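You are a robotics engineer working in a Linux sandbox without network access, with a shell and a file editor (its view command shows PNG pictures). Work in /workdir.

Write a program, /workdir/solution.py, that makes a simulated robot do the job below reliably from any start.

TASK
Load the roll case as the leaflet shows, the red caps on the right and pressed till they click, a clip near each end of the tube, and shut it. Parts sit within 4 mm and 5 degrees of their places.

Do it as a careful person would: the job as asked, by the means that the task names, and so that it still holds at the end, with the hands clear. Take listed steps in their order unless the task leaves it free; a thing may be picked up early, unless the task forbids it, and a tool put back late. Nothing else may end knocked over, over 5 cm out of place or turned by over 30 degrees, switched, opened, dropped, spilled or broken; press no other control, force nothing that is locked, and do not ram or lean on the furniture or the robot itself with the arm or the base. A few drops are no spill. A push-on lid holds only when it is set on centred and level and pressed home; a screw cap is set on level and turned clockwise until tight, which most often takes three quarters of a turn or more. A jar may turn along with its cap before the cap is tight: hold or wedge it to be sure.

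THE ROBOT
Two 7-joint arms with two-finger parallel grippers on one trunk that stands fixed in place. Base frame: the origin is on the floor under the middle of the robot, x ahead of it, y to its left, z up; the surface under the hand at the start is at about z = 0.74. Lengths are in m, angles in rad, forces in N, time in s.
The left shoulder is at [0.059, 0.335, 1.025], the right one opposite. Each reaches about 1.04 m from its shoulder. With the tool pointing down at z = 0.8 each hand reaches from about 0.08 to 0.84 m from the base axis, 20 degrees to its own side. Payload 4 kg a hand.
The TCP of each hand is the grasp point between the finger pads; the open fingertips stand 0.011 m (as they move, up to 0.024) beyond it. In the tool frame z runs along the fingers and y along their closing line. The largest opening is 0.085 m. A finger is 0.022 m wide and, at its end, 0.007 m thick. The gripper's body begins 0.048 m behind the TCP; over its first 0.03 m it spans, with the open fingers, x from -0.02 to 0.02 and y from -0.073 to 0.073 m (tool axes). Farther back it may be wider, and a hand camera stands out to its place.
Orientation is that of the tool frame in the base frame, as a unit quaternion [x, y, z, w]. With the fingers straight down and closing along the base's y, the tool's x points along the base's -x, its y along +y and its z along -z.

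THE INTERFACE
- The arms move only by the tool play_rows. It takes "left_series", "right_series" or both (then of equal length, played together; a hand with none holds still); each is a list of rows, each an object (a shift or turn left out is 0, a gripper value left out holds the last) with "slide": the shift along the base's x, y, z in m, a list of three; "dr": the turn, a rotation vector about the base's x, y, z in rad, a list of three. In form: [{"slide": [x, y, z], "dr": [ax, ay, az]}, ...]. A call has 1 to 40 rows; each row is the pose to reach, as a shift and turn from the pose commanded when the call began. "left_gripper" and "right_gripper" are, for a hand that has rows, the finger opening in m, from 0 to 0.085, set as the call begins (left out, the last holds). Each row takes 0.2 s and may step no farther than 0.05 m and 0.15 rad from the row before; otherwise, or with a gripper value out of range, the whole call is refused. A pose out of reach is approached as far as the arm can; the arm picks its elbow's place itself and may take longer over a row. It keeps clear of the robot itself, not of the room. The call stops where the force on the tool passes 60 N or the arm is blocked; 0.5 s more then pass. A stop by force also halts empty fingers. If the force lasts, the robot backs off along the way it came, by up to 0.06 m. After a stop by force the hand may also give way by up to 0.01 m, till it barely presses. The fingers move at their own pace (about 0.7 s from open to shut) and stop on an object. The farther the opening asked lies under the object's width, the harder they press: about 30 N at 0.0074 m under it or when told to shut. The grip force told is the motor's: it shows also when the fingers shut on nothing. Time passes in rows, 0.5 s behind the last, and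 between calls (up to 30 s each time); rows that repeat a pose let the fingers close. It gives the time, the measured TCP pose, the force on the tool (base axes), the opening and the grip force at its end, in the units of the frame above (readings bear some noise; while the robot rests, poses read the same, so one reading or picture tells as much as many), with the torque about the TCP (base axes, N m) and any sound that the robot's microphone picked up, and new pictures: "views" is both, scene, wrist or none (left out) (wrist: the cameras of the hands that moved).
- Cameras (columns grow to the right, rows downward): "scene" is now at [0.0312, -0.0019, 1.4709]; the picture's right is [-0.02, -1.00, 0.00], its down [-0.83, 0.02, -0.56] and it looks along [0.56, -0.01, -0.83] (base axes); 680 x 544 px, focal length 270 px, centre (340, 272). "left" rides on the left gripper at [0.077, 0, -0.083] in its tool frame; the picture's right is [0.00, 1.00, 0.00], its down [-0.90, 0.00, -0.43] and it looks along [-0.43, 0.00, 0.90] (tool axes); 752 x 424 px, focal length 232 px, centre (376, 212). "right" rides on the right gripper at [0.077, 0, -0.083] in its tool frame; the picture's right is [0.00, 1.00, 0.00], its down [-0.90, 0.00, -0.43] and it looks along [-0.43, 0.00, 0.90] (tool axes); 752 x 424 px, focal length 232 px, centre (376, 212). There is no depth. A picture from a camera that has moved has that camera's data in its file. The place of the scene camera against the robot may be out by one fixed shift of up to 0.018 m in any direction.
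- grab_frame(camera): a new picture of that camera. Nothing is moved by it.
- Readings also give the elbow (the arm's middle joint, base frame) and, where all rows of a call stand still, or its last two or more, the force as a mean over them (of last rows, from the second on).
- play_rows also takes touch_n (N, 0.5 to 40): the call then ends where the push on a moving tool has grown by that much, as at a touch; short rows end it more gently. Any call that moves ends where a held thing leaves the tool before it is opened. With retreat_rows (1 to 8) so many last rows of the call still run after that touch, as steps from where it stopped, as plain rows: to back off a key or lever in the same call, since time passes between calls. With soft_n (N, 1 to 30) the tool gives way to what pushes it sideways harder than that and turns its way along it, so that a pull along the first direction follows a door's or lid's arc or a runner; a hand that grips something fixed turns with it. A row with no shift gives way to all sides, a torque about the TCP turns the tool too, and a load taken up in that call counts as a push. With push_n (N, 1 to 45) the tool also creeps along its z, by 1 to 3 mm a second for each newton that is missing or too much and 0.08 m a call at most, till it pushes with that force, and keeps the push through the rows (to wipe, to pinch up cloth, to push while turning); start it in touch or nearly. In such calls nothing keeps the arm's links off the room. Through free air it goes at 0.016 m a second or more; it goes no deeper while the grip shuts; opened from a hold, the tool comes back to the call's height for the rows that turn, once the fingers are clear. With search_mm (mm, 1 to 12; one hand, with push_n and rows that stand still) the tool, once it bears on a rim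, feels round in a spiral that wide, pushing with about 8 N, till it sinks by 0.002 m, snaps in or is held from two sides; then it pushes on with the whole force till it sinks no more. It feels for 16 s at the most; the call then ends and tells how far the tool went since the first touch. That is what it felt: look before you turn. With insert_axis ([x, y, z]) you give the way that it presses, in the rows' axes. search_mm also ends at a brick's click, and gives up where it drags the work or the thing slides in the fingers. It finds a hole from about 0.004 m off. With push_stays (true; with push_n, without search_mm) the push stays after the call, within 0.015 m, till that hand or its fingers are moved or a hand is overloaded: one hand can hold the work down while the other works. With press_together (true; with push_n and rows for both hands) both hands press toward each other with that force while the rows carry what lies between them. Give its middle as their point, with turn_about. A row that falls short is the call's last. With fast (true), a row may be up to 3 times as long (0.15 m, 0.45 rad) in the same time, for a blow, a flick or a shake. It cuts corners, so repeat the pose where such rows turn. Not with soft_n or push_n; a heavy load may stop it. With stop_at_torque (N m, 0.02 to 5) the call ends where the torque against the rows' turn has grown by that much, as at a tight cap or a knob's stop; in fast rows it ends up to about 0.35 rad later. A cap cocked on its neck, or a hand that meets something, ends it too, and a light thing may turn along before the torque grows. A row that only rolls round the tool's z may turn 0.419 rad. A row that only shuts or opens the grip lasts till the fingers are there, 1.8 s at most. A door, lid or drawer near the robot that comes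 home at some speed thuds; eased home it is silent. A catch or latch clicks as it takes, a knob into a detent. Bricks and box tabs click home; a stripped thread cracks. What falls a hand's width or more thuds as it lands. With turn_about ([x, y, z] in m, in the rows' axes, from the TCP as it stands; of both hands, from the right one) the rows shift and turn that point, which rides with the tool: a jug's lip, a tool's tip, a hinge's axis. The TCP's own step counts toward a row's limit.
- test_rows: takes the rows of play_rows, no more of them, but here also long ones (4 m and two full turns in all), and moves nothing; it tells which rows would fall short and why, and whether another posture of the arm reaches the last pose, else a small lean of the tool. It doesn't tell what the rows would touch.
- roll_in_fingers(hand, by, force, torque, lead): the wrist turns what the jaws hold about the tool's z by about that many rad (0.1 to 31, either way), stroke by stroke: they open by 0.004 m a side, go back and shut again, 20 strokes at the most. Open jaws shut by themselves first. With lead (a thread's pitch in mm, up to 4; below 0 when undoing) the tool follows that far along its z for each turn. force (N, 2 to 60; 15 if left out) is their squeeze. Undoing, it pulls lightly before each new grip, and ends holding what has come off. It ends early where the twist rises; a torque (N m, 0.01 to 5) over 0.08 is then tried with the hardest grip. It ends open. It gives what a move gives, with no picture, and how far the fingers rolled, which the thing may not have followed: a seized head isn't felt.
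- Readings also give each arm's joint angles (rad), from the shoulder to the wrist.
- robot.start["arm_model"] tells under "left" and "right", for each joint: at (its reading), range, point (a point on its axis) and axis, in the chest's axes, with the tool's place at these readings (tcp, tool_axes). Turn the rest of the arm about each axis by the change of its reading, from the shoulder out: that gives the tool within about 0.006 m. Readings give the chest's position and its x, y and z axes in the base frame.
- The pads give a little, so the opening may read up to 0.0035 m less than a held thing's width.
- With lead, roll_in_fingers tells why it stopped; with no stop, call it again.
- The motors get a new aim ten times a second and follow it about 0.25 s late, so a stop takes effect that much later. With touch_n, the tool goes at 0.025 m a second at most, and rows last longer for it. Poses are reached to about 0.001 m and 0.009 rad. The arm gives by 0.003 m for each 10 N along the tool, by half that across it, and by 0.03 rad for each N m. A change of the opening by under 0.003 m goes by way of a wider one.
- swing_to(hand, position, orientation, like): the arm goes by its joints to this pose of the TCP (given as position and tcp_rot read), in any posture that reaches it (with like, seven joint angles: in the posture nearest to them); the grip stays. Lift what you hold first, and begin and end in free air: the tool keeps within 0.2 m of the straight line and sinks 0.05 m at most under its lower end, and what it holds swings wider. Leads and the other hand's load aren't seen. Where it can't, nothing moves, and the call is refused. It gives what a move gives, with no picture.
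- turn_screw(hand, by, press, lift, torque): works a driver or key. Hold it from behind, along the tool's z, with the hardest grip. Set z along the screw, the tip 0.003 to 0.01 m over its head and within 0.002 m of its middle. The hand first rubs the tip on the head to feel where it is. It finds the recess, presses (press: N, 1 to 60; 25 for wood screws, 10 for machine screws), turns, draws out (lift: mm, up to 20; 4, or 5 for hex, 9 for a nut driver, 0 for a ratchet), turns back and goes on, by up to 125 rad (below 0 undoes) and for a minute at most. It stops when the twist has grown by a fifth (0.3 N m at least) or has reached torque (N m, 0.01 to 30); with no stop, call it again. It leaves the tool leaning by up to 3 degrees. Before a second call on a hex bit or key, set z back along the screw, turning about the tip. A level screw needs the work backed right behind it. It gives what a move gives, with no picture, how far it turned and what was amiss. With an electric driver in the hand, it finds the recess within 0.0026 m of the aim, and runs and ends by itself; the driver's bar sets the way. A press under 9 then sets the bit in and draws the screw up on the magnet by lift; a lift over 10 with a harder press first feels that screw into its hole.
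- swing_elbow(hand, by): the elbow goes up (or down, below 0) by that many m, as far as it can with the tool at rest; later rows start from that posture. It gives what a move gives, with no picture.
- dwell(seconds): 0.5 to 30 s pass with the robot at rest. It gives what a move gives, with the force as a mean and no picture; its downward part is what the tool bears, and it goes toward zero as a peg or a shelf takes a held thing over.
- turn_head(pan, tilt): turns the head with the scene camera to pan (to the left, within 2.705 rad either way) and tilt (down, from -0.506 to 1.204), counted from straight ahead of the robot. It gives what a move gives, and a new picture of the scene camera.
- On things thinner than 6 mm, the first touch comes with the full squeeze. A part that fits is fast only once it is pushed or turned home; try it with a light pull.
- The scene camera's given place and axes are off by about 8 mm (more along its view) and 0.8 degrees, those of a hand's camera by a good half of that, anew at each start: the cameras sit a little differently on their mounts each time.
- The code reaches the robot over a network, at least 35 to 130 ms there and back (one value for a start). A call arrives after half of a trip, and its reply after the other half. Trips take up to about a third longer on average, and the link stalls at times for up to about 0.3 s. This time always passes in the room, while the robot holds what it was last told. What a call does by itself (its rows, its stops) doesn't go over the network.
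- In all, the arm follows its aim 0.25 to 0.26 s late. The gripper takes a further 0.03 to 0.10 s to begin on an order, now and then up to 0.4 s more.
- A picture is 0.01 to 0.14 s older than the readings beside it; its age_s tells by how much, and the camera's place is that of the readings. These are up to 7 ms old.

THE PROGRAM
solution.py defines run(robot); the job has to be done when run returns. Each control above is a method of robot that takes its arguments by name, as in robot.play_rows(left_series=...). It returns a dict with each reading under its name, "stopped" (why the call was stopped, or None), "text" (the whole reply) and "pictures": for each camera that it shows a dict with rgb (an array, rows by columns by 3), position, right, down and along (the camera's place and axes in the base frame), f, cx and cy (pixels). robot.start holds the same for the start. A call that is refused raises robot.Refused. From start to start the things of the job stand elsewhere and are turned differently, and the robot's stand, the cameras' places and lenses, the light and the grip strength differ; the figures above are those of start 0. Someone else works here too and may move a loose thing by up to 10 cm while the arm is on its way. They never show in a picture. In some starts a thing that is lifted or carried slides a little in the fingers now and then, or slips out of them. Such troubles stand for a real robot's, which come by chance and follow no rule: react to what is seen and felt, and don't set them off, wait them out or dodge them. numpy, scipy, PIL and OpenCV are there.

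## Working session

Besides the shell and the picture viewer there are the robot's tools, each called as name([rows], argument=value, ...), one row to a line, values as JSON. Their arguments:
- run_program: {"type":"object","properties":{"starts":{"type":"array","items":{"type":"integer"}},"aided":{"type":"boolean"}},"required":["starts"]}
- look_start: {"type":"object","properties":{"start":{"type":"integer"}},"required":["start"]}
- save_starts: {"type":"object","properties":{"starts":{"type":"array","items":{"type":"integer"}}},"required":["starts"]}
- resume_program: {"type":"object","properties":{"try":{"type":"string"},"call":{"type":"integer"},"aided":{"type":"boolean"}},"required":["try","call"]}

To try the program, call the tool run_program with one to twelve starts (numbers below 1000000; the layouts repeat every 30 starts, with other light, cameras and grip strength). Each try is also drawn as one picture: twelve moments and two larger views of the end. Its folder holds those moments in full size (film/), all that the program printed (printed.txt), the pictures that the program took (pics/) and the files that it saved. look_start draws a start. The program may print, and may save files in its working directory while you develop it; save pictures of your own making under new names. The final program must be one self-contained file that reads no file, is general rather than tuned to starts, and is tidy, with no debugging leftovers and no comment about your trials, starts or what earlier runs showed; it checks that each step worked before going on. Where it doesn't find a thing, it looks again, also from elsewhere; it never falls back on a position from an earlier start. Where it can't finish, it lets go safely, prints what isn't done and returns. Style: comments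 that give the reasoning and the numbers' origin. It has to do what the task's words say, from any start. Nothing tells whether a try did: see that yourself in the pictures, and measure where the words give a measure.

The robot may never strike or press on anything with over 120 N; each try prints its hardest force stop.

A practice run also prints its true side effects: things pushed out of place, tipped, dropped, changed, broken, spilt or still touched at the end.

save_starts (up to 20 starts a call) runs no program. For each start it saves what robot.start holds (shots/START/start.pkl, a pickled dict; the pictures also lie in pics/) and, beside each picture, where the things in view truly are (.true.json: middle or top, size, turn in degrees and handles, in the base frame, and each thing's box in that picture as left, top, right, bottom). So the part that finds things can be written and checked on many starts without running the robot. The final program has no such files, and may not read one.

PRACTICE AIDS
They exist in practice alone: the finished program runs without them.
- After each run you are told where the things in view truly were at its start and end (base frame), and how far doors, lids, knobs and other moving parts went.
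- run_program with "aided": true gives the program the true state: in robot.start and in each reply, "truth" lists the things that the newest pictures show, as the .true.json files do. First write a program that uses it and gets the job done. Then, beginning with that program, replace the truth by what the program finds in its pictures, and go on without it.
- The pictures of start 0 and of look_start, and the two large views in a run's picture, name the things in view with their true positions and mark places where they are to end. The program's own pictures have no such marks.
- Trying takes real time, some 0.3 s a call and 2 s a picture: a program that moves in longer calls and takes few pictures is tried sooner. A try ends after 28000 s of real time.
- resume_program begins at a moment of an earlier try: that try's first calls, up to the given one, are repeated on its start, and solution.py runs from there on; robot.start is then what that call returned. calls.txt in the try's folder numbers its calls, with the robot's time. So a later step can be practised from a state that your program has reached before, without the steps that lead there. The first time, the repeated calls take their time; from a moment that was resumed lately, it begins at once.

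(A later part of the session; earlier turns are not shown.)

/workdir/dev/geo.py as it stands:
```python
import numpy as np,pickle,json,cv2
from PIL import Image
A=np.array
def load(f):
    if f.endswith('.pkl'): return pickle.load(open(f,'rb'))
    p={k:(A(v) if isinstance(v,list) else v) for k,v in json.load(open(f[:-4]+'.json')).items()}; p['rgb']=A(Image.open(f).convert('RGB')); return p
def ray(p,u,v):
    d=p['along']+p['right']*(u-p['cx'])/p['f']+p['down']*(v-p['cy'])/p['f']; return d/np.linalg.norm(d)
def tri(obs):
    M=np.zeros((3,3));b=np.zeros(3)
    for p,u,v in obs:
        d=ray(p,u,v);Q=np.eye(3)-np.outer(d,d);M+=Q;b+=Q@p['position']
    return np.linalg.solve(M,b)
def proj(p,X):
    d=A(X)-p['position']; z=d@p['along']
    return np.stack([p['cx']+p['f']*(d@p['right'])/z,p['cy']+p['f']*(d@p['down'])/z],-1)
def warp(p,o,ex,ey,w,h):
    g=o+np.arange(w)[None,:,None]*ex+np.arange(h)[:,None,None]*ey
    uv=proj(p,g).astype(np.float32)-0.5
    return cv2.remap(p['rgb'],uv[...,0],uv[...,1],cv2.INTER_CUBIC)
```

```bash
cd /workdir; grep -c . runs/006_start0/printed.txt; head -1 runs/006_start0/printed.txt;  grep -A1 short runs/006_start0/printed.txt | cut -c1-330; cat >> dev/geo.py <<'E'
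from scipy.spatial.transform import Rotation as Rot
def rz(deg): return Rot.from_euler('z',deg,degrees=True).as_matrix()
E
python3 - <<'E'
import sys; sys.path.insert(0,'/workdir/dev')
from geo import *
C=A([0.582,-0.036,0]); Y=rz(2)
ims=[]
for h in('right','left'):
  for i in (0,1,2,3,4,5,10,11):
    p=load(f'runs/006_start0/{h}{i}.pkl')
    ims.append(warp(p,C+Y@A([0.11,0.055,0.744]),Y@A([0,-0.0005,0]),Y@A([-0.0005,0,0]),220,360))
Image.fromarray(np.vstack([np.hstack(ims[:8]),np.hstack(ims[8:])])).save('dev/a.png')
E
```

```text
90
dict_keys(['stopped', 'text', 'taken', 'truth', 'pictures'])
```

View /workdir/dev/a.png

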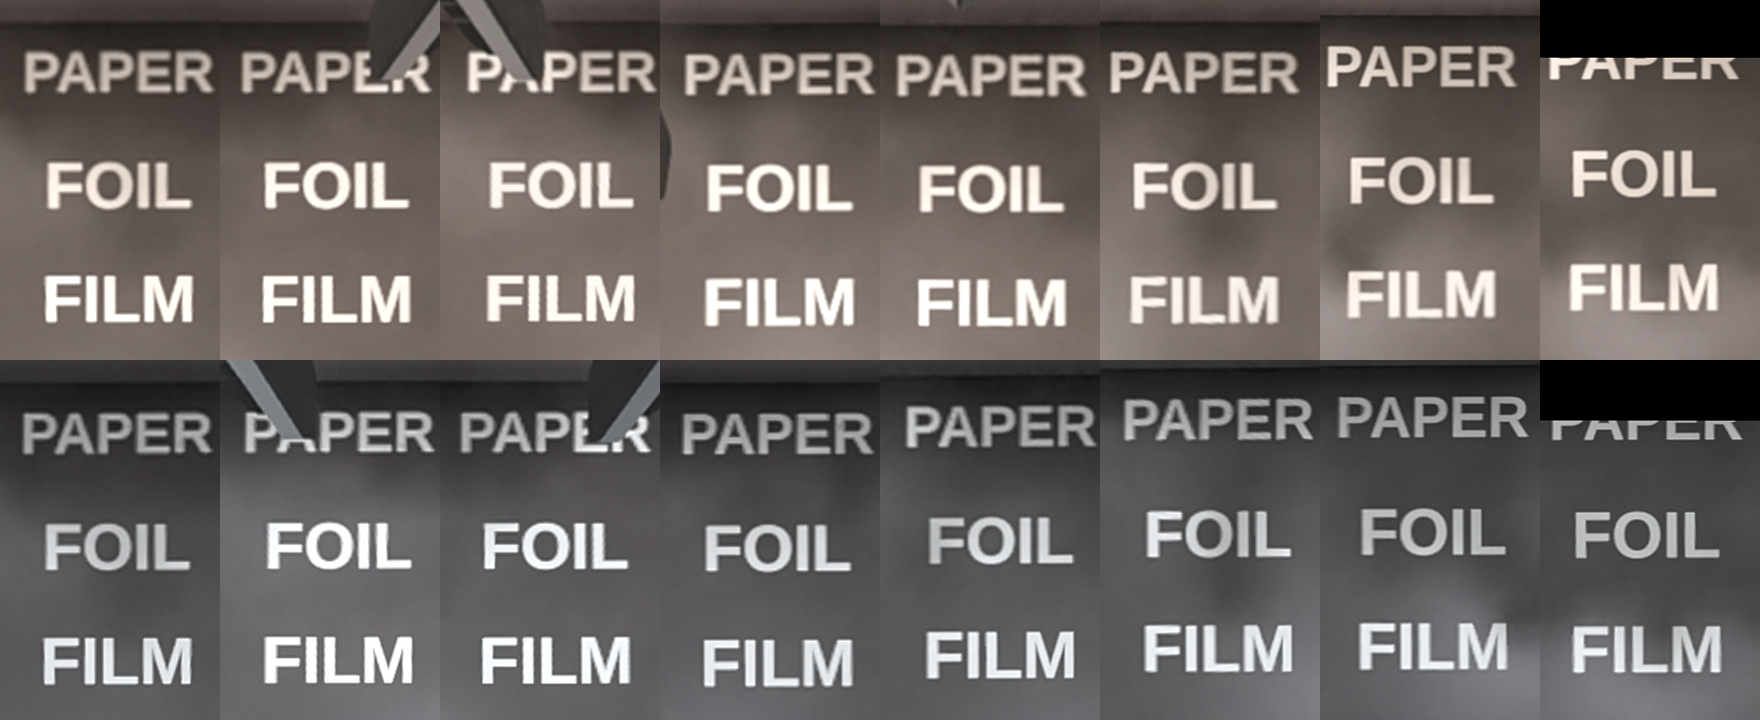

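```bash
cd /workdir; cat > dev/ba0.py <<'E'
import sys; sys.path.insert(0,'/workdir/dev')
from geo import *
from scipy.optimize import least_squares
C=A([0.582,-0.036,0]); Y=rz(2)
O=C+Y@A([0.125,0.07,0.744]);ex=Y@A([0,-0.0005,0]);ey=Y@A([-0.0005,0,0])
def g(p): return cv2.cvtColor(warp(p,O,ex,ey,280,420),cv2.COLOR_RGB2GRAY).astype(np.float32)
T=g(load('runs/006_start0/right0.pkl'))
cs=[(70,103),(108,103),(148,103),(186,103),(224,103),(92,215),(132,215),(165,215),(203,215),(90,329),(122,329),(155,329),(200,329)]
obs=[];P=[]
for hi,h in enumerate(('right','left')):
  for i in range(21):
    p=load(f'runs/006_start0/{h}{i}.pkl'); im=g(p); P.append((hi,p))
    for k,(u,v) in enumerate(cs):
        t=T[v-30:v+31,u-25:u+26]; w=im[v-55:v+56,max(0,u-45):u+46]
        m=cv2.matchTemplate(w,t,cv2.TM_CCOEFF_NORMED); y,x=np.unravel_index(m.argmax(),m.shape)
        if m.max()<0.93 or not(0<x<m.shape[1]-1 and 0<y<m.shape[0]-1): continue
        dx=0.5*(m[y,x-1]-m[y,x+1])/(m[y,x-1]-2*m[y,x]+m[y,x+1]);dy=0.5*(m[y-1,x]-m[y+1,x])/(m[y-1,x]-2*m[y,x]+m[y+1,x])
        X=O+ex*(u-45+x+dx+25)+ey*(v-55+y+dy+30)
        obs.append((len(P)-1,k,*proj(p,X)))
obs=A(obs);print(len(obs))
X0=A([O+ex*u+ey*v for u,v in cs])
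def fix(p,c):
    M=np.c_[p['right'],p['down'],p['along']];q=dict(p);q['position']=p['position']+M@c[:3]/1000
    M=M@Rot.from_rotvec(c[3:6]/1000).as_matrix();q['right'],q['down'],q['along']=M.T;q['f']=p['f']*(1+c[6]/1000);return q
for mode in (0,1,2):
  def res(x):
    c=x[:16].reshape(2,8).copy();X=X0+x[16:].reshape(-1,3)/1000;r=[]
    if mode<2:c[:,7]=0
    if mode<1:c[:,6]=0
    for j,(hi,p) in enumerate(P):
        o=obs[obs[:,0]==j]
        if len(o):
            uv=proj(fix(p,c[hi]),X[o[:,1].astype(int)]);d=uv-[376,212];uv=[376,212]+d*(1+c[hi,7]/1000*(d**2).sum(1,keepdims=True)/232**2)
            r.append((uv-o[:,2:]).ravel())
    return np.r_[np.concatenate(r),x[:16]*1e-3]
  s=least_squares(res,np.zeros(16+39),loss='soft_l1',f_scale=0.3)
  r=s.fun[:-16].reshape(-1,2)
  print(mode,'rms',np.sqrt((r**2).mean()),np.median(abs(r)));print(s.x[:16].reshape(2,8).round(2)); X=X0+s.x[16:].reshape(-1,3)/1000
  if mode==0: pickle.dump(s.x[:16].reshape(2,8),open('dev/cal0.pkl','wb'));print(((X-C)@Y*1000).round(1))
  print([(j,r[obs[:,0]==j].mean(0).round(2).tolist()) for j in range(len(P)) if (obs[:,0]==j).any()])
E
python3 dev/ba0.py
```

```text
332
0 rms 0.24655623398891946 0.136886082318739
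[[ 2.55  2.93 -4.34 -7.12  5.58 -3.67  0.    0.  ]
 [ 2.14  2.25 -3.62 -9.53  3.34 -5.98 -0.    0.  ]]
[[ 7.800e+01  3.990e+01  7.464e+02]
 [ 7.800e+01  2.060e+01  7.463e+02]
 [ 7.830e+01  2.000e-01  7.462e+02]
 [ 7.830e+01 -1.920e+01  7.462e+02]
 [ 7.840e+01 -3.870e+01  7.461e+02]
 [ 2.080e+01  2.830e+01  7.463e+02]
 [ 2.090e+01  7.900e+00  7.463e+02]
 [ 2.100e+01 -8.900e+00  7.463e+02]
 [ 2.100e+01 -2.820e+01  7.463e+02]
 [-3.750e+01  2.880e+01  7.463e+02]
 [-3.730e+01  1.260e+01  7.462e+02]
 [-3.720e+01 -4.200e+00  7.462e+02]
 [-3.710e+01 -2.700e+01  7.462e+02]]
[(0, [-0.02, -0.47]), (1, [-0.21, -0.43]), (2, [0.13, -0.07]), (3, [0.0, -0.13]), (4, [-0.32, -0.12]), (5, [-0.21, 0.09]), (6, [-0.03, 0.29]), (7, [0.08, -0.09]), (8, [0.31, 0.03]), (9, [-0.11, 0.22]), (10, [0.15, 0.09]), (11, [0.57, 0.33]), (12, [0.05, -0.17]), (13, [0.2, -0.05]), (14, [0.07, -0.07]), (15, [-0.01, 0.14]), (16, [0.11, 0.18]), (19, [-0.07, 0.02]), (21, [0.2, 0.27]), (22, [0.13, 0.66]), (23, [0.29, -0.13]), (24, [0.26, 0.08]), (25, [-0.0, 0.23]), (26, [-0.16, 0.0]), (27, [-0.2, 0.26]), (29, [0.29, -0.12]), (30, [0.02, -0.25]), (31, [-0.46, -0.18]), (32, [0.01, -0.79]), (33, [-0.27, -0.13]), (34, [-0.02, -0.07]), (35, [-0.19, -0.01]), (40, [0.04, -0.02])]
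1 rms 0.2451104858456453 0.13258502919961757
[[ 2.44  3.04 -3.97 -6.77  6.11 -3.58 -2.28  0.  ]
 [ 2.17  2.33 -3.51 -9.37  3.15 -5.98 -0.94  0.  ]]
[(0, [-0.03, -0.46]), (1, [-0.21, -0.43]), (2, [0.1, -0.07]), (3, [-0.01, -0.16]), (4, [-0.34, -0.11]), (5, [-0.23, 0.11]), (6, [0.0, 0.23]), (7, [0.27, -0.19]), (8, [0.51, -0.02]), (9, [-0.07, 0.22]), (10, [0.14, 0.11]), (11, [0.57, 0.34]), (12, [0.04, -0.18]), (13, [0.19, -0.04]), (14, [0.06, -0.08]), (15, [-0.02, 0.13]), (16, [0.09, 0.15]), (19, [-0.04, 0.09]), (21, [0.2, 0.27]), (22, [0.13, 0.66]), (23, [0.3, -0.12]), (24, [0.26, 0.05]), (25, [0.0, 0.23]), (26, [-0.15, 0.0]), (27, [-0.21, 0.23]), (29, [0.22, -0.11]), (30, [0.01, -0.22]), (31, [-0.45, -0.18]), (32, [0.02, -0.79]), (33, [-0.26, -0.13]), (34, [-0.01, -0.07]), (35, [-0.17, -0.0]), (40, [0.03, 0.0])]
2 rms 0.24418199414736655 0.13135031272794606
[[ 2.38  2.94 -3.82 -7.16  6.39 -3.55 -2.25 -1.4 ]
 [ 2.17  2.29 -3.51 -9.5   3.16 -6.01 -0.82 -0.08]]
[(0, [-0.04, -0.47]), (1, [-0.26, -0.43]), (2, [0.13, -0.07]), (3, [-0.01, -0.14]), (4, [-0.35, -0.12]), (5, [-0.24, 0.1]), (6, [0.01, 0.21]), (7, [0.39, -0.27]), (8, [0.18, 0.23]), (9, [-0.05, 0.19]), (10, [0.14, 0.09]), (11, [0.57, 0.32]), (12, [-0.0, -0.17]), (13, [0.16, -0.02]), (14, [0.05, -0.08]), (15, [-0.01, 0.1]), (16, [0.08, 0.13]), (19, [-0.03, 0.12]), (21, [0.2, 0.27]), (22, [0.13, 0.65]), (23, [0.28, -0.13]), (24, [0.26, 0.05]), (25, [0.0, 0.23]), (26, [-0.15, 0.0]), (27, [-0.21, 0.22]), (29, [0.21, -0.08]), (30, [0.01, -0.23]), (31, [-0.46, -0.18]), (32, [0.02, -0.79]), (33, [-0.25, -0.12]), (34, [-0.01, -0.07]), (35, [-0.18, 0.0]), (40, [0.03, 0.0])]
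```

```bash
cd /workdir; cat >> dev/geo.py <<'E'
def fix(p,c):
    M=np.c_[p['right'],p['down'],p['along']];q=dict(p);q['position']=p['position']+M@c[:3]/1000
    M=M@Rot.from_rotvec(c[3:6]/1000).as_matrix();q['right'],q['down'],q['along']=M.T;return q
def ortho(p,O,Y,o,ex,ey,w,h,s=4,grid=10,gam=0.7):
    """o,w,h in mm in frame (O,Y); ex,ey unit; s px/mm"""
    o=A(o,float);ex=A(ex,float);ey=A(ey,float)
    im=warp(p,O+Y@o/1000,Y@ex/1000/s,Y@ey/1000/s,int(w*s),int(h*s))
    im=(255*(im/255.)**gam).astype(np.uint8)
    for ax,(e,n) in enumerate(((ex,w),(ey,h))):
        k=int(np.argmax(abs(e)));a=o[k];sg=e[k]
        for v in range(-1000,1000,grid):
            t=(v-a)*sg*s
            if 0<=t<n*s:
                t=int(round(t))
                if ax==0:
                    im[::7,t:t+1]=(0,255,255); cv2.putText(im,str(v),(t+1,10),0,0.33,(255,255,0))
                else:
                    im[t:t+1,::7]=(0,255,255); cv2.putText(im,str(v),(0,t-1),0,0.33,(255,255,0))
    return im
def show(ims,cols=1,out='/workdir/dev/a.png'):
    w=max(i.shape[1] for i in ims);h=max(i.shape[0] for i in ims)
    W=Image.new('RGB',(w*cols,h*((len(ims)+cols-1)//cols)))
    for k,i in enumerate(ims): W.paste(Image.fromarray(i),(w*(k%cols),h*(k//cols)))
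    W.save(out)
E
python3 - <<'E'
import sys; sys.path.insert(0,'/workdir/dev')
from geo import *
cal=pickle.load(open('dev/cal0.pkl','rb'))
C=A([0.582,-0.036,0.74]); Y=rz(2.25)
L=lambda h,i: fix(load(f'runs/006_start0/{h}{i}.pkl'),cal[int(h=='left')])
ims=[]
for h,i,y in(('right',7,-158),('right',8,-158),('left',7,158),('left',8,158),('right',17,-162),('right',18,-162),('left',17,162),('left',18,162)):
    ims.append(ortho(L(h,i),C,Y,[-125,y,80],[1,0,0],[0,0,-1],250,85,3.6))
show(ims,2)
E
```

```text
(no output)
```

View /workdir/dev/a.png

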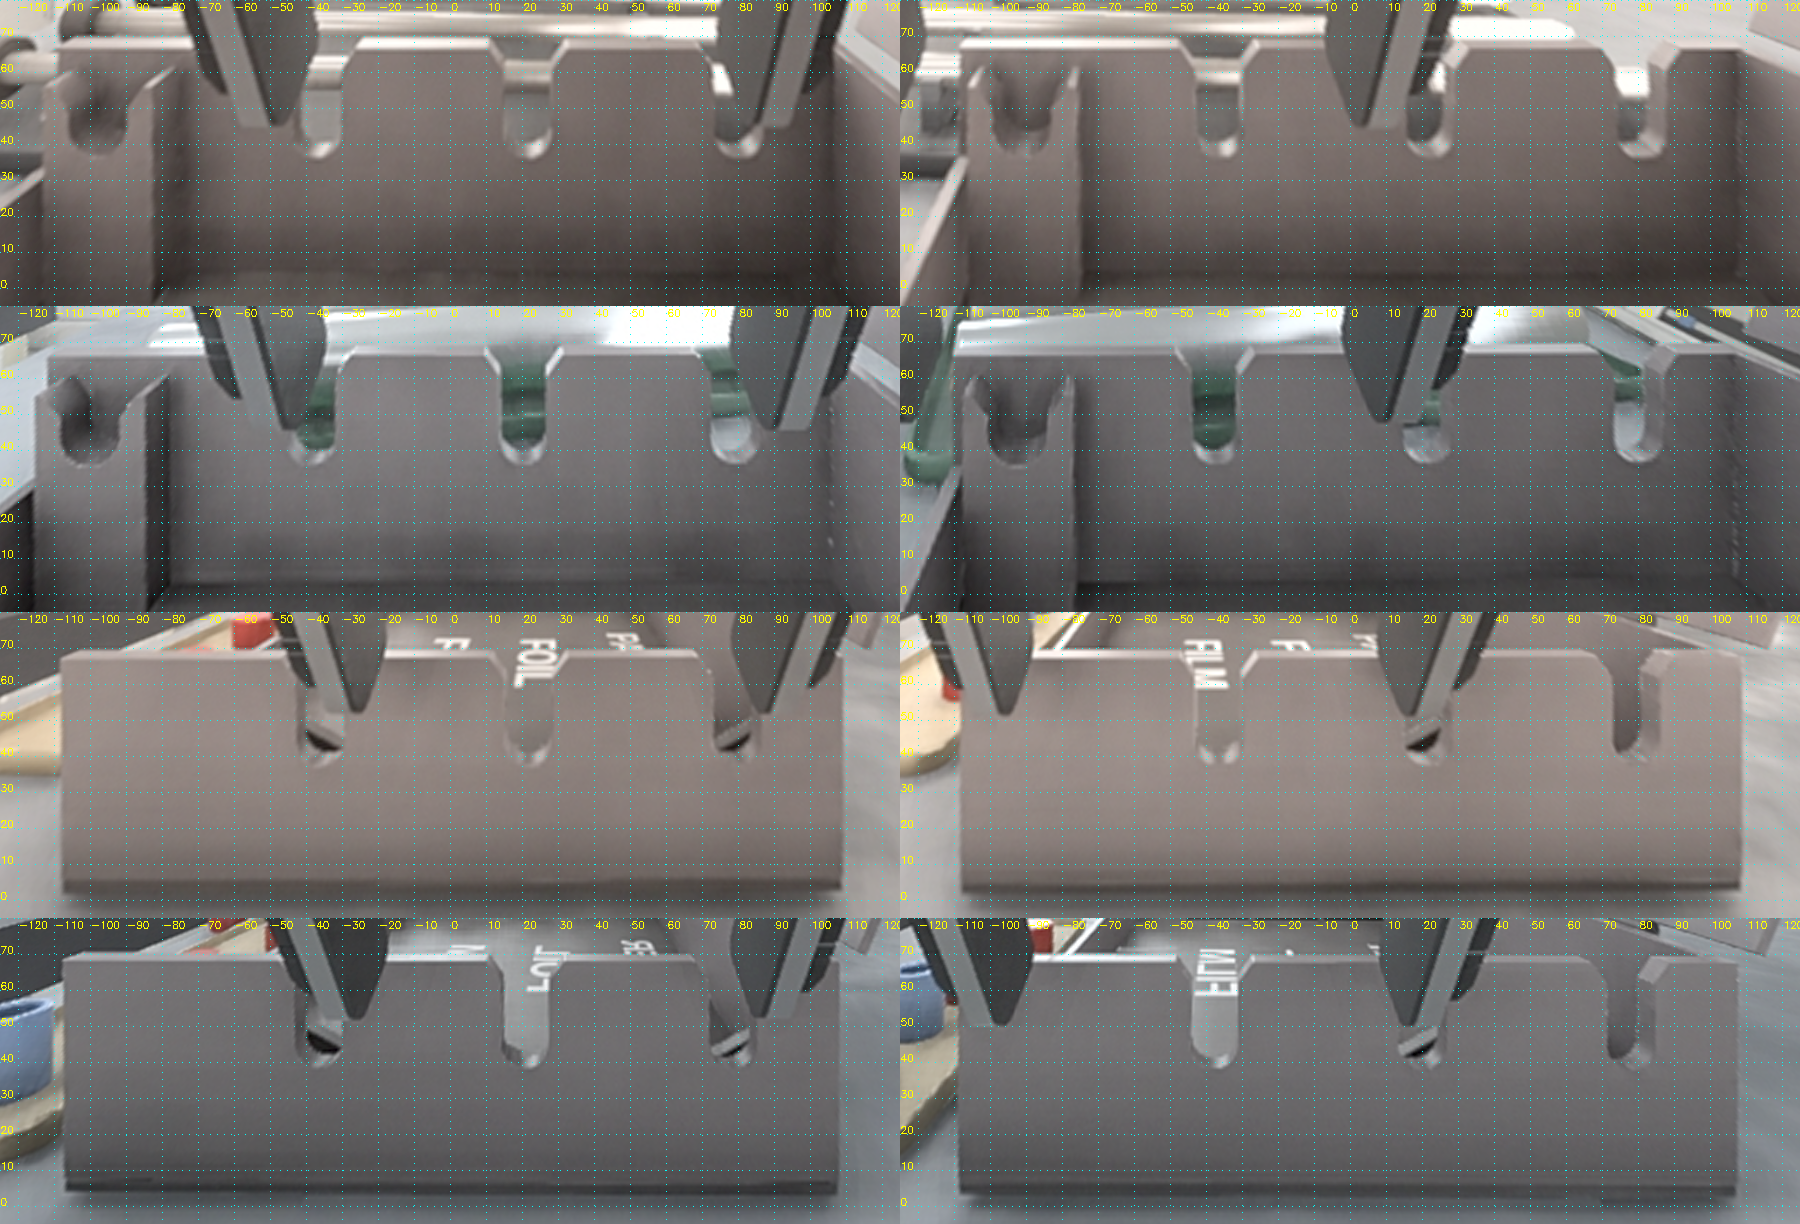

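```bash
cd /workdir; python3 - <<'E'
import sys; sys.path.insert(0,'/workdir/dev')
from geo import *
cal=pickle.load(open('dev/cal0.pkl','rb'))
C=A([0.582,-0.036,0.74]); Y=rz(2.15)
L=lambda h,i: fix(load(f'runs/006_start0/{h}{i}.pkl'),cal[int(h=='left')])
ims=[]
for h,i,y in(('right',9,-114),('left',9,114),('right',7,-114),('left',7,114)):
    ims.append(ortho(L(h,i),C,Y,[-125,y,70],[1,0,0],[0,0,-1],250,75,3.6,gam=0.6))
for h,i,y in(('right',8,-148),('left',8,148)):
    ims.append(np.hstack([ortho(L(h,j),C,Y,[-125,y,75],[1,0,0],[0,0,-1],60,45,6,gam=0.6,grid=5) for j in (8,7)]))
for h,y in(('right',-125),('left',175)):
    ims.append(np.hstack([ortho(L(h,j),C,Y,[-70,y,62],[0,-1,0],[-1,0,0],50,45,6,gam=0.6,grid=5) for j in (12,14,15)]))
show(ims,2)
E
```

```text
(no output)
```

View /workdir/dev/a.png

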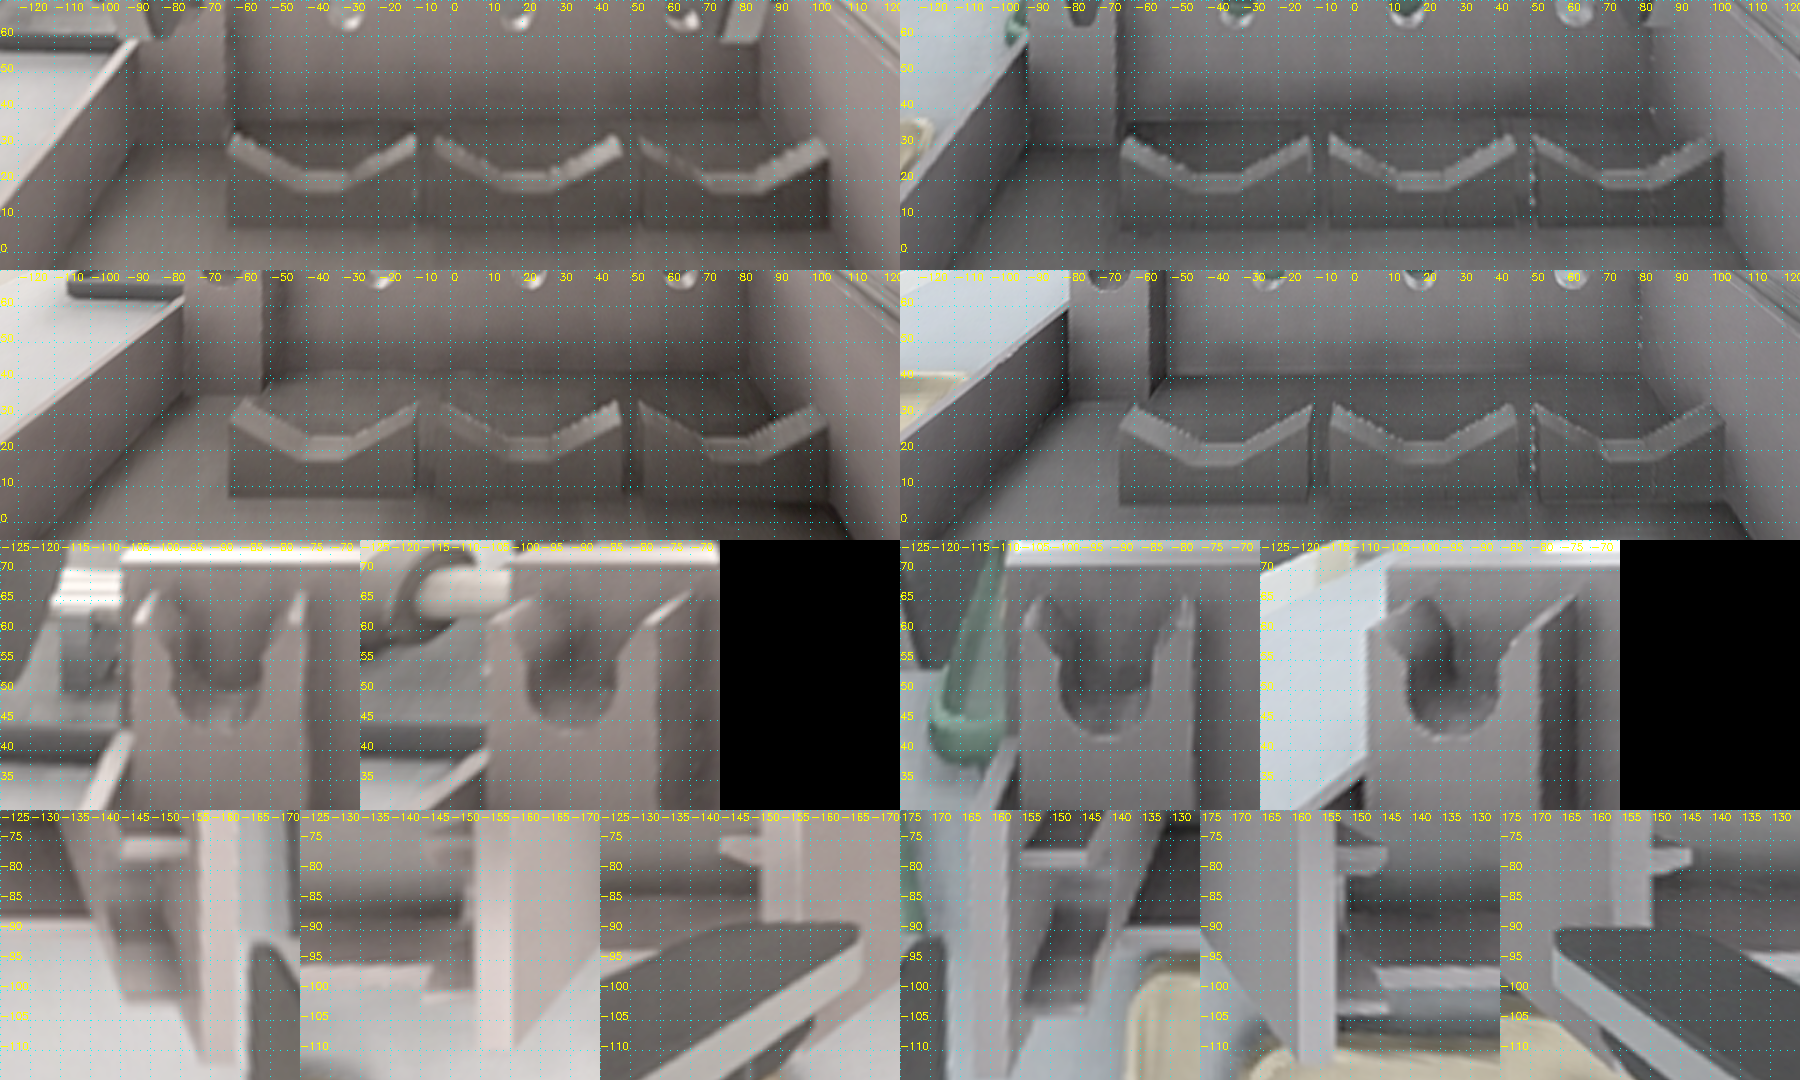

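```bash
cd /workdir; cat >> dev/geo.py <<'E'
def truth(s):
    T={}
    for c in ('scene','left','right'):
        for t in json.load(open(f'/workdir/shots/{s}/pics/000_{c}.true.json'))['things']:
            T[(t['name'],tuple(t['centre']))]=t
    return list(T.values())
E
python3 - <<'E'
import sys; sys.path.insert(0,'/workdir/dev')
from geo import *
ims=[]
for s in range(30):
    p=load(f'shots/{s}/pics/000_scene.png')
    t=[t for t in truth(s) if t['name']=='roll case'][0]
    C=A(t['centre']);C[2]=0.74;Y=rz(t['yaw']+90)
    im=warp(p,C+Y@A([0.3,0.62,0]),Y@A([0,-0.002,0]),Y@A([-0.002,0,0]),280,170)
    cv2.line(im,(int((620-523)/2),int((300-79)/2)),(int((620-162)/2),int((300-79)/2)),(255,0,0),1)
    cv2.putText(im,str(s),(5,160),0,0.5,(255,255,0))
    ims.append(im)
show(ims,6)
E
```

```text
(no output)
```

View /workdir/dev/a.png

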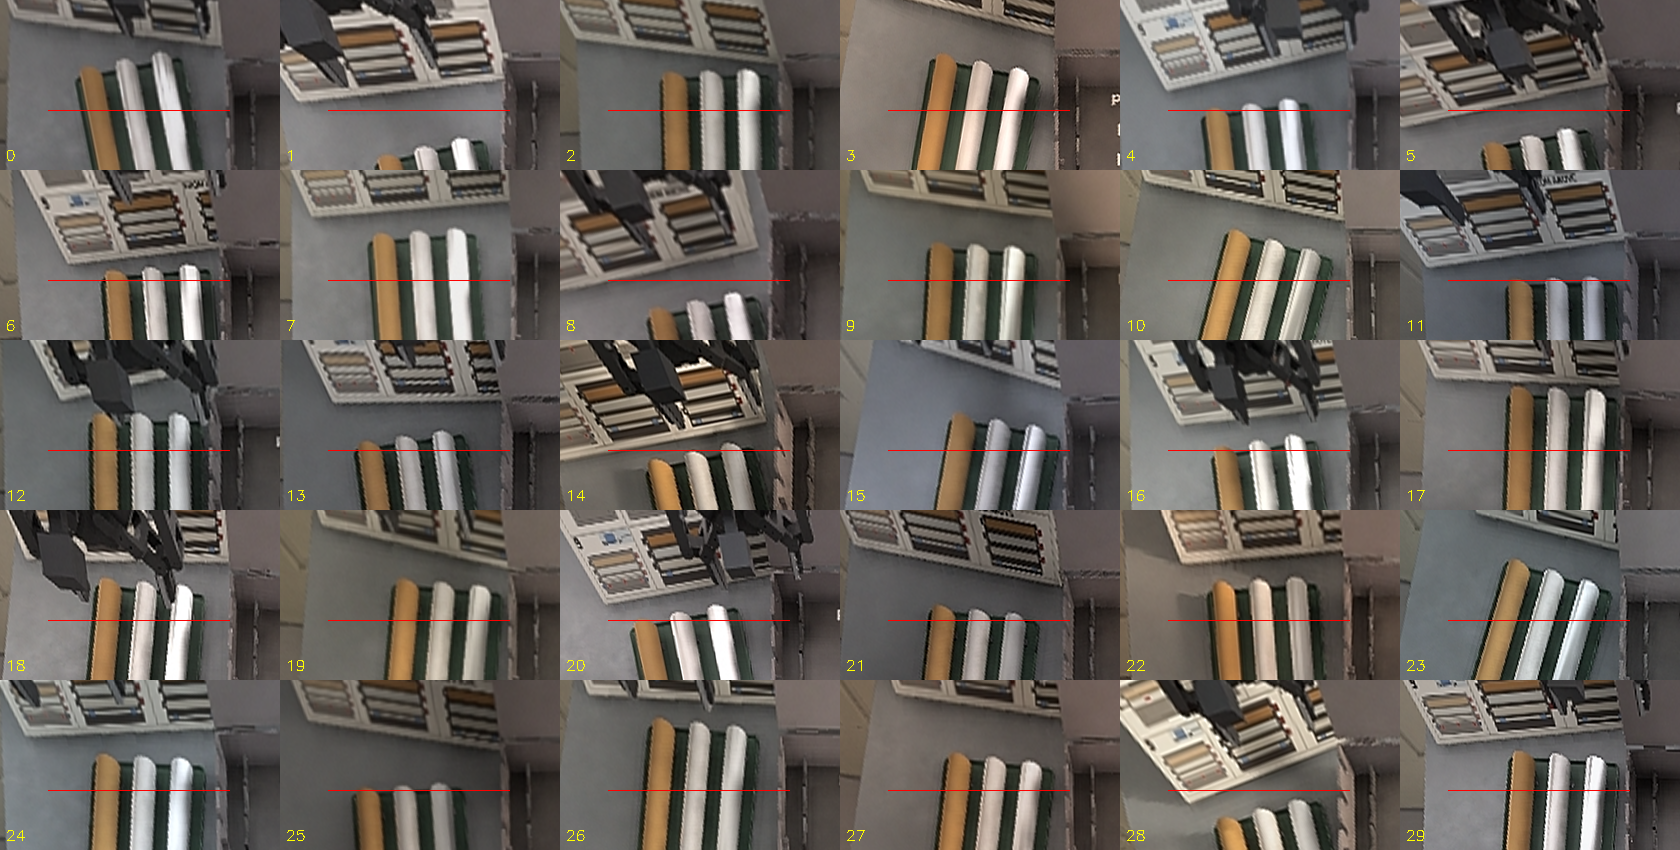

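```bash
cd /workdir; cat > dev/xb.py <<'E'
import numpy as np, math, pickle, os
from scipy.spatial.transform import Rotation as Rot
from PIL import Image
A=np.array
DOWN=np.diag([-1.,1,-1])
def rot(ax,deg):
    ax={'x':[1,0,0],'y':[0,1,0],'z':[0,0,1]}[ax] if isinstance(ax,str) else ax
    ax=A(ax,float); return Rot.from_rotvec(ax/np.linalg.norm(ax)*math.radians(deg)).as_matrix()
KNOWN=('time_s','left_','right_','chest','head pan','left joints','right joints')
class B:
    def __init__(s,robot):
        s.r=robot; s.last=dict(robot.start); s.cmd={}
        for h in('left','right'): s.cmd[h]=s.pose(h)
    def pose(s,h): return A(s.last[h+'_position']),Rot.from_quat(s.last[h+'_tcp_rot']).as_matrix()
    def upd(s,r):
        s.last.update(r)
        ex=[l for l in r['text'].split('\n') if not l.startswith(KNOWN)]
        if ex: print('   !',ex)
        return r
    def path(s,h,way,step=0.04,turn=0.14):
        p0,R0=s.cmd[h]; out=[]
        for p,R in way:
            p=p0 if p is None else A(p,float); R=R0 if R is None else R
            w=Rot.from_matrix(R@R0.T).as_rotvec()
            n=max(1,math.ceil(np.linalg.norm(p-p0)/step),math.ceil(np.linalg.norm(w)/turn))
            out+=[(p0+(p-p0)*k/n,Rot.from_rotvec(w*k/n).as_matrix()@R0) for k in range(1,n+1)]
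            p0,R0=p,R
        return out
    def rows(s,h,P):
        p0,R0=s.cmd[h]
        return [{'slide':(p-p0).tolist(),'dr':Rot.from_matrix(R@R0.T).as_rotvec().tolist()} for p,R in P]
    def go(s,h,way,grip=None,step=0.04,hold=0,turn=0.14,**kw):
        P=s.path(h,way,step,turn); P+=[P[-1]]*hold
        while P:
            Q,P=P[:20 if len(P)>40 else 40],P[20 if len(P)>40 else 40:]
            a={h+'_series':s.rows(h,Q)}
            if grip is not None: a[h+'_gripper']=grip
            r=s.upd(s.r.play_rows(**a,**kw))
            p,R=Q[-1]; q,M=s.pose(h)
            s.cmd[h]=(q,M) if r['stopped'] or np.linalg.norm(q-p)>0.008 else (p,R)
            print(h[0],'%.1f'%r['time_s'],p.round(4),'e',((q-p)*1000).round(1),round(math.degrees(Rot.from_matrix(M@R.T).magnitude()),2),'F',r[h+'_ft_force'],'M',r[h+'_moment'],'g',r[h+'_finger_gap'],r[h+'_finger_force'],r['stopped'] or '','J',np.round(r[h+'_joint angles'],1).tolist())
            if r['stopped']: break
        return r
    def move(s,h,p=None,R=None,**kw): return s.go(h,[(p,R)],**kw)
    def at(s,h,p,R,d,**kw): return s.move(h,A(p)-R[:,2]*d,R,**kw)
    def rel(s,h,d,**kw): return s.move(h,s.cmd[h][0]+d,None,**kw)
    def weigh(s,t=2):
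        r=s.upd(s.r.dwell(seconds=t)); print('  dwell',[(r[h+'_ft_force'],r[h+'_moment']) for h in('left','right')]); return r
    def snap(s,c,name=None):
        r=s.r.grab_frame(camera=c); p=r['pictures'][c]; s.truth=r.get('truth')
        if name:
            Image.fromarray(p['rgb']).save(name+'.png'); p['tool']=s.pose(c) if c!='scene' else None; pickle.dump(p,open(name+'.pkl','wb'))
        return p
    def tell(s,*names):
        T=s.truth['things'] if isinstance(s.truth,dict) else s.truth
        for t in T:
            if any(n in t['name'] for n in names): print('    T',{k:v for k,v in t.items() if k not in('box','size')})
E
cat dev/xb.py > solution.py; cat >> solution.py <<'E'
def run(robot):
    b=B(robot)
    print(os.getcwd(),os.path.exists('/workdir/dev/xb.py'))
    C=A([0.582,-0.036,0.74]); Y=rot('z',2.15)
    def at(x,y,z): return C+Y@A([x,y,z])/1000
    print(robot.test_rows(right_series=[{'slide':[0,0,-0.1],'dr':[0,0,1.5]},{'slide':[0.5,0,-0.1],'dr':[0,0,1.5]}]))
    b.move('right',[0.35,-0.55,1.05],DOWN)
    roll=A([0.555,0.367,0.763]); R=rot('z',12)@DOWN
    b.at('left',roll+[0,0,0.1],R,0.011,grip=0.06); b.weigh()
    b.at('left',roll,R,0.011,step=0.025)
    b.move('left',grip=0.0)
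    b.rel('left',[0,0,0.12]); b.weigh(); b.snap('left','roll_held')
    R=Y@rot('y',-35)@rot('z',90)@DOWN
    b.at('left',at(40,0,150),R,0.011)
    b.at('left',at(69,0,90),R,0.011); b.snap('left','roll_over'); b.tell('parch')
    b.at('left',at(69,0,30),R,0.011,touch_n=3,step=0.01)
    b.move('left',grip=0.045)
    b.rel('left',-R[:,2]*0.05,step=0.015); b.snap('left','roll_in'); b.tell('parch','case')
    b.at('left',at(0,0,200),Y@rot('z',90)@DOWN,0.011,grip=0.035)
    # spindle
    d=rot('z',4)[:,0]; sp=A([0.559,-0.266,0.764]); g=sp-d*(0.178-0.03)
    R=rot('z',4)@rot('x',-25)@rot('z',180)@DOWN
    b.at('left',g+[0,0,0.1],R,0.015); b.snap('left','sp_over'); b.weigh()
    b.at('left',g,R,0.015,step=0.025); b.snap('left','sp_at')
    b.move('left',grip=0.0); b.snap('left','sp_grip')
    b.rel('left',[0,0,0.12],step=0.02); b.weigh(); b.snap('left','sp_held');b.snap('scene','sp_held_s'); b.tell('spindle')
    b.weigh(10); b.snap('scene'); b.tell('roll spindle')
E
```

```text
(no output)
```

run_program(starts=[0], aided=true)

```text
start 0: the program ran to its end; ended at 49 s after 30 calls; force stops 0; side effects: wd spindle0 is still touched; picture: runs/007_start0/film.png
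truly, at the start (base frame, m): roll case middle [0.582, -0.036, 0.774], turned -88.0 degrees; clear film roll middle [0.57, 0.298, 0.762], turned -78.0 degrees; aluminium foil roll middle [0.585, 0.23, 0.762], turned -78.0 degrees; parchment roll middle [0.555, 0.367, 0.763], turned -78.0 degrees; roll spindle middle [0.559, -0.266, 0.764], turned -86.0 degrees; roll spindle middle [0.563, -0.314, 0.764], turned -86.0 degrees; roll spindle middle [0.567, -0.362, 0.764], turned -86.0 degrees; guide tube middle [0.571, -0.41, 0.764], turned -86.0 degrees; guide clip middle [0.405, 0.076, 0.759], turned -90.0 degrees; guide clip middle [0.405, 0.03, 0.759], turned -90.0 degrees; spindle cap middle [0.41, -0.009, 0.754], turned -163.0 degrees; spindle cap middle [0.421, -0.081, 0.754], turned 11.0 degrees; spindle cap middle [0.344, -0.142, 0.75], turned 175.0 degrees; roll case lid middle [0.74, -0.03, 0.917], turned to 112.0 degrees (shut 0.0, open 112.0); roll tray middle [0.57, 0.298, 0.745], turned -78.0 degrees; spindle tray middle [0.565, -0.337, 0.752], turned -86.0 degrees
truly, at the end (base frame, m): roll case middle [0.582, -0.036, 0.774], turned -88.0 degrees; clear film roll middle [0.57, 0.298, 0.762], turned -78.0 degrees; aluminium foil roll middle [0.585, 0.23, 0.762], turned -78.0 degrees; parchment roll middle [0.66, -0.033, 0.776], turned 2.0 degrees; roll spindle middle [0.558, -0.265, 0.885], turned -86.0 degrees; roll spindle middle [0.563, -0.314, 0.764], turned -86.0 degrees; roll spindle middle [0.567, -0.362, 0.764], turned -86.0 degrees; guide tube middle [0.571, -0.41, 0.764], turned -86.0 degrees; guide clip middle [0.405, 0.076, 0.759], turned -90.0 degrees; guide clip middle [0.405, 0.03, 0.759], turned -90.0 degrees; spindle cap middle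 [0.41, -0.009, 0.754], turned -163.0 degrees; spindle cap middle [0.421, -0.081, 0.754], turned 11.0 degrees; spindle cap middle [0.344, -0.142, 0.75], turned 175.0 degrees; spindle tray middle [0.565, -0.337, 0.752], turned -86.0 degrees; fittings tray middle [0.405, -0.02, 0.745], turned -90.0 degrees; red tea towel middle [0.458, -0.752, 0.758]
truly, parts that move: roll case lid turns from 0 (shut) to 112 (open) degrees: 112 at the start, 112 to 112 on the way, 112 at the end
6], 'yaw': 2.0, 'tilt': 90, 'foot_top_z': [0.75, 0.802]}
    T {'name': 'roll case lid', 'centre': [0.74, -0.03, 0.917], 'handles': [[0.774, -0.028, 1.017]], 'moves': 'turns', 'axis': [-0.04, 1.0, 0.0], 'pivot': [0.694, -0.032, 0.808], 'now': 112.0, 'shut_open': [0.0, 112.0]}
l 25.1 [ 0.582 -0.036  0.951] e [-0.2  0.1 -1.5] 0.35 F [-0.5, 0.6, 1.1] M [-0.04, -0.02, 0.01] g 0.0352 0.0  J [0.7, 0.9, 0.2, 0.8, -0.1, 1.5, 1.0]
l 28.2 [ 0.4109 -0.27    0.8776] e [ 0.3 -0.5  0. ] 0.49 F [-0.2, -0.6, 0.6] M [0.02, -0.01, 0.01] g 0.0352 0.0  J [1.1, 0.8, 0.3, 1.3, -0.7, 0.8, -0.6]
  dwell [([0.1, -0.7, 0.6], [0.0, 0.0, 0.02]), ([-0.5, 0.3, -0.2], [-0.02, 0.0, -0.01])]
l 32.3 [ 0.4109 -0.27    0.7776] e [ 1.4 -0.9 -1.9] 0.48 F [0.4, -0.3, 0.1] M [-0.01, 0.01, 0.0] g 0.0352 0.0  J [1.1, 1.0, 0.2, 1.3, -0.8, 0.6, -0.5]
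l 33.5 [ 0.4109 -0.27    0.7776] e [ 1.4 -0.9 -0.6] 0.48 F [0.5, 0.3, 0.7] M [-0.03, 0.07, -0.01] g 0.0117 29.7  J [1.1, 1.0, 0.2, 1.3, -0.8, 0.6, -0.5]
l 35.5 [ 0.4109 -0.27    0.8976] e [0.2 0.6 0.6] 0.56 F [0.4, -0.1, -1.2] M [0.03, 0.08, 0.0] g 0.0117 30.0  J [1.1, 0.8, 0.3, 1.2, -0.7, 0.9, -0.6]
  dwell [([-0.7, -0.1, -1.1], [-0.01, 0.05, 0.01]), ([0.5, 0.2, -0.2], [0.02, 0.01, 0.02])]
    T {'name': 'roll spindle', 'centre': [0.558, -0.265, 0.885], 'yaw': -86.0, 'tilt': 90, 'foot_top_z': [0.87, 0.901]}
    T {'name': 'roll spindle', 'centre': [0.563, -0.314, 0.764], 'yaw': -86.0, 'tilt': 90, 'foot_top_z': [0.75, 0.778]}
    T {'name': 'roll spindle', 'centre': [0.567, -0.362, 0.764], 'yaw': -86.0, 'tilt': 90, 'foot_top_z': [0.75, 0.778]}
    T {'name': 'spindle cap', 'centre': [0.41, -0.009, 0.754], 'yaw': -163.0, 'tilt': 0, 'foot_top_z': [0.744, 0.764]}
    T {'name': 'spindle cap', 'centre': [0.421, -0.081, 0.754], 'yaw': 11.0, 'tilt': 0, 'foot_top_z': [0.744, 0.764]}
    T {'name': 'spindle cap', 'centre': [0.344, -0.142, 0.75], 'yaw': 175.0, 'tilt': 0, 'foot_top_z': [0.74, 0.76]}
    T {'name': 'spindle tray', 'centre': [0.565, -0.337, 0.752], 'yaw': -86.0, 'tilt': 0, 'foot_top_z': [0.74, 0.765]}
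  dwell [([-0.7, -0.4, -1.0], [-0.01, 0.06, 0.04]), ([-0.3, 0.6, -0.3], [-0.02, -0.02, 0.01])]
    T {'name': 'roll spindle', 'centre': [0.558, -0.265, 0.885], 'yaw': -86.0, 'tilt': 90, 'foot_top_z': [0.87, 0.901]}
    T {'name': 'roll spindle', 'centre': [0.563, -0.314, 0.764], 'yaw': -86.0, 'tilt': 90, 'foot_top_z': [0.75, 0.778]}
    T {'name': 'roll spindle', 'centre': [0.567, -0.362, 0.764], 'yaw': -86.0, 'tilt': 90, 'foot_top_z': [0.75, 0.778]}
```

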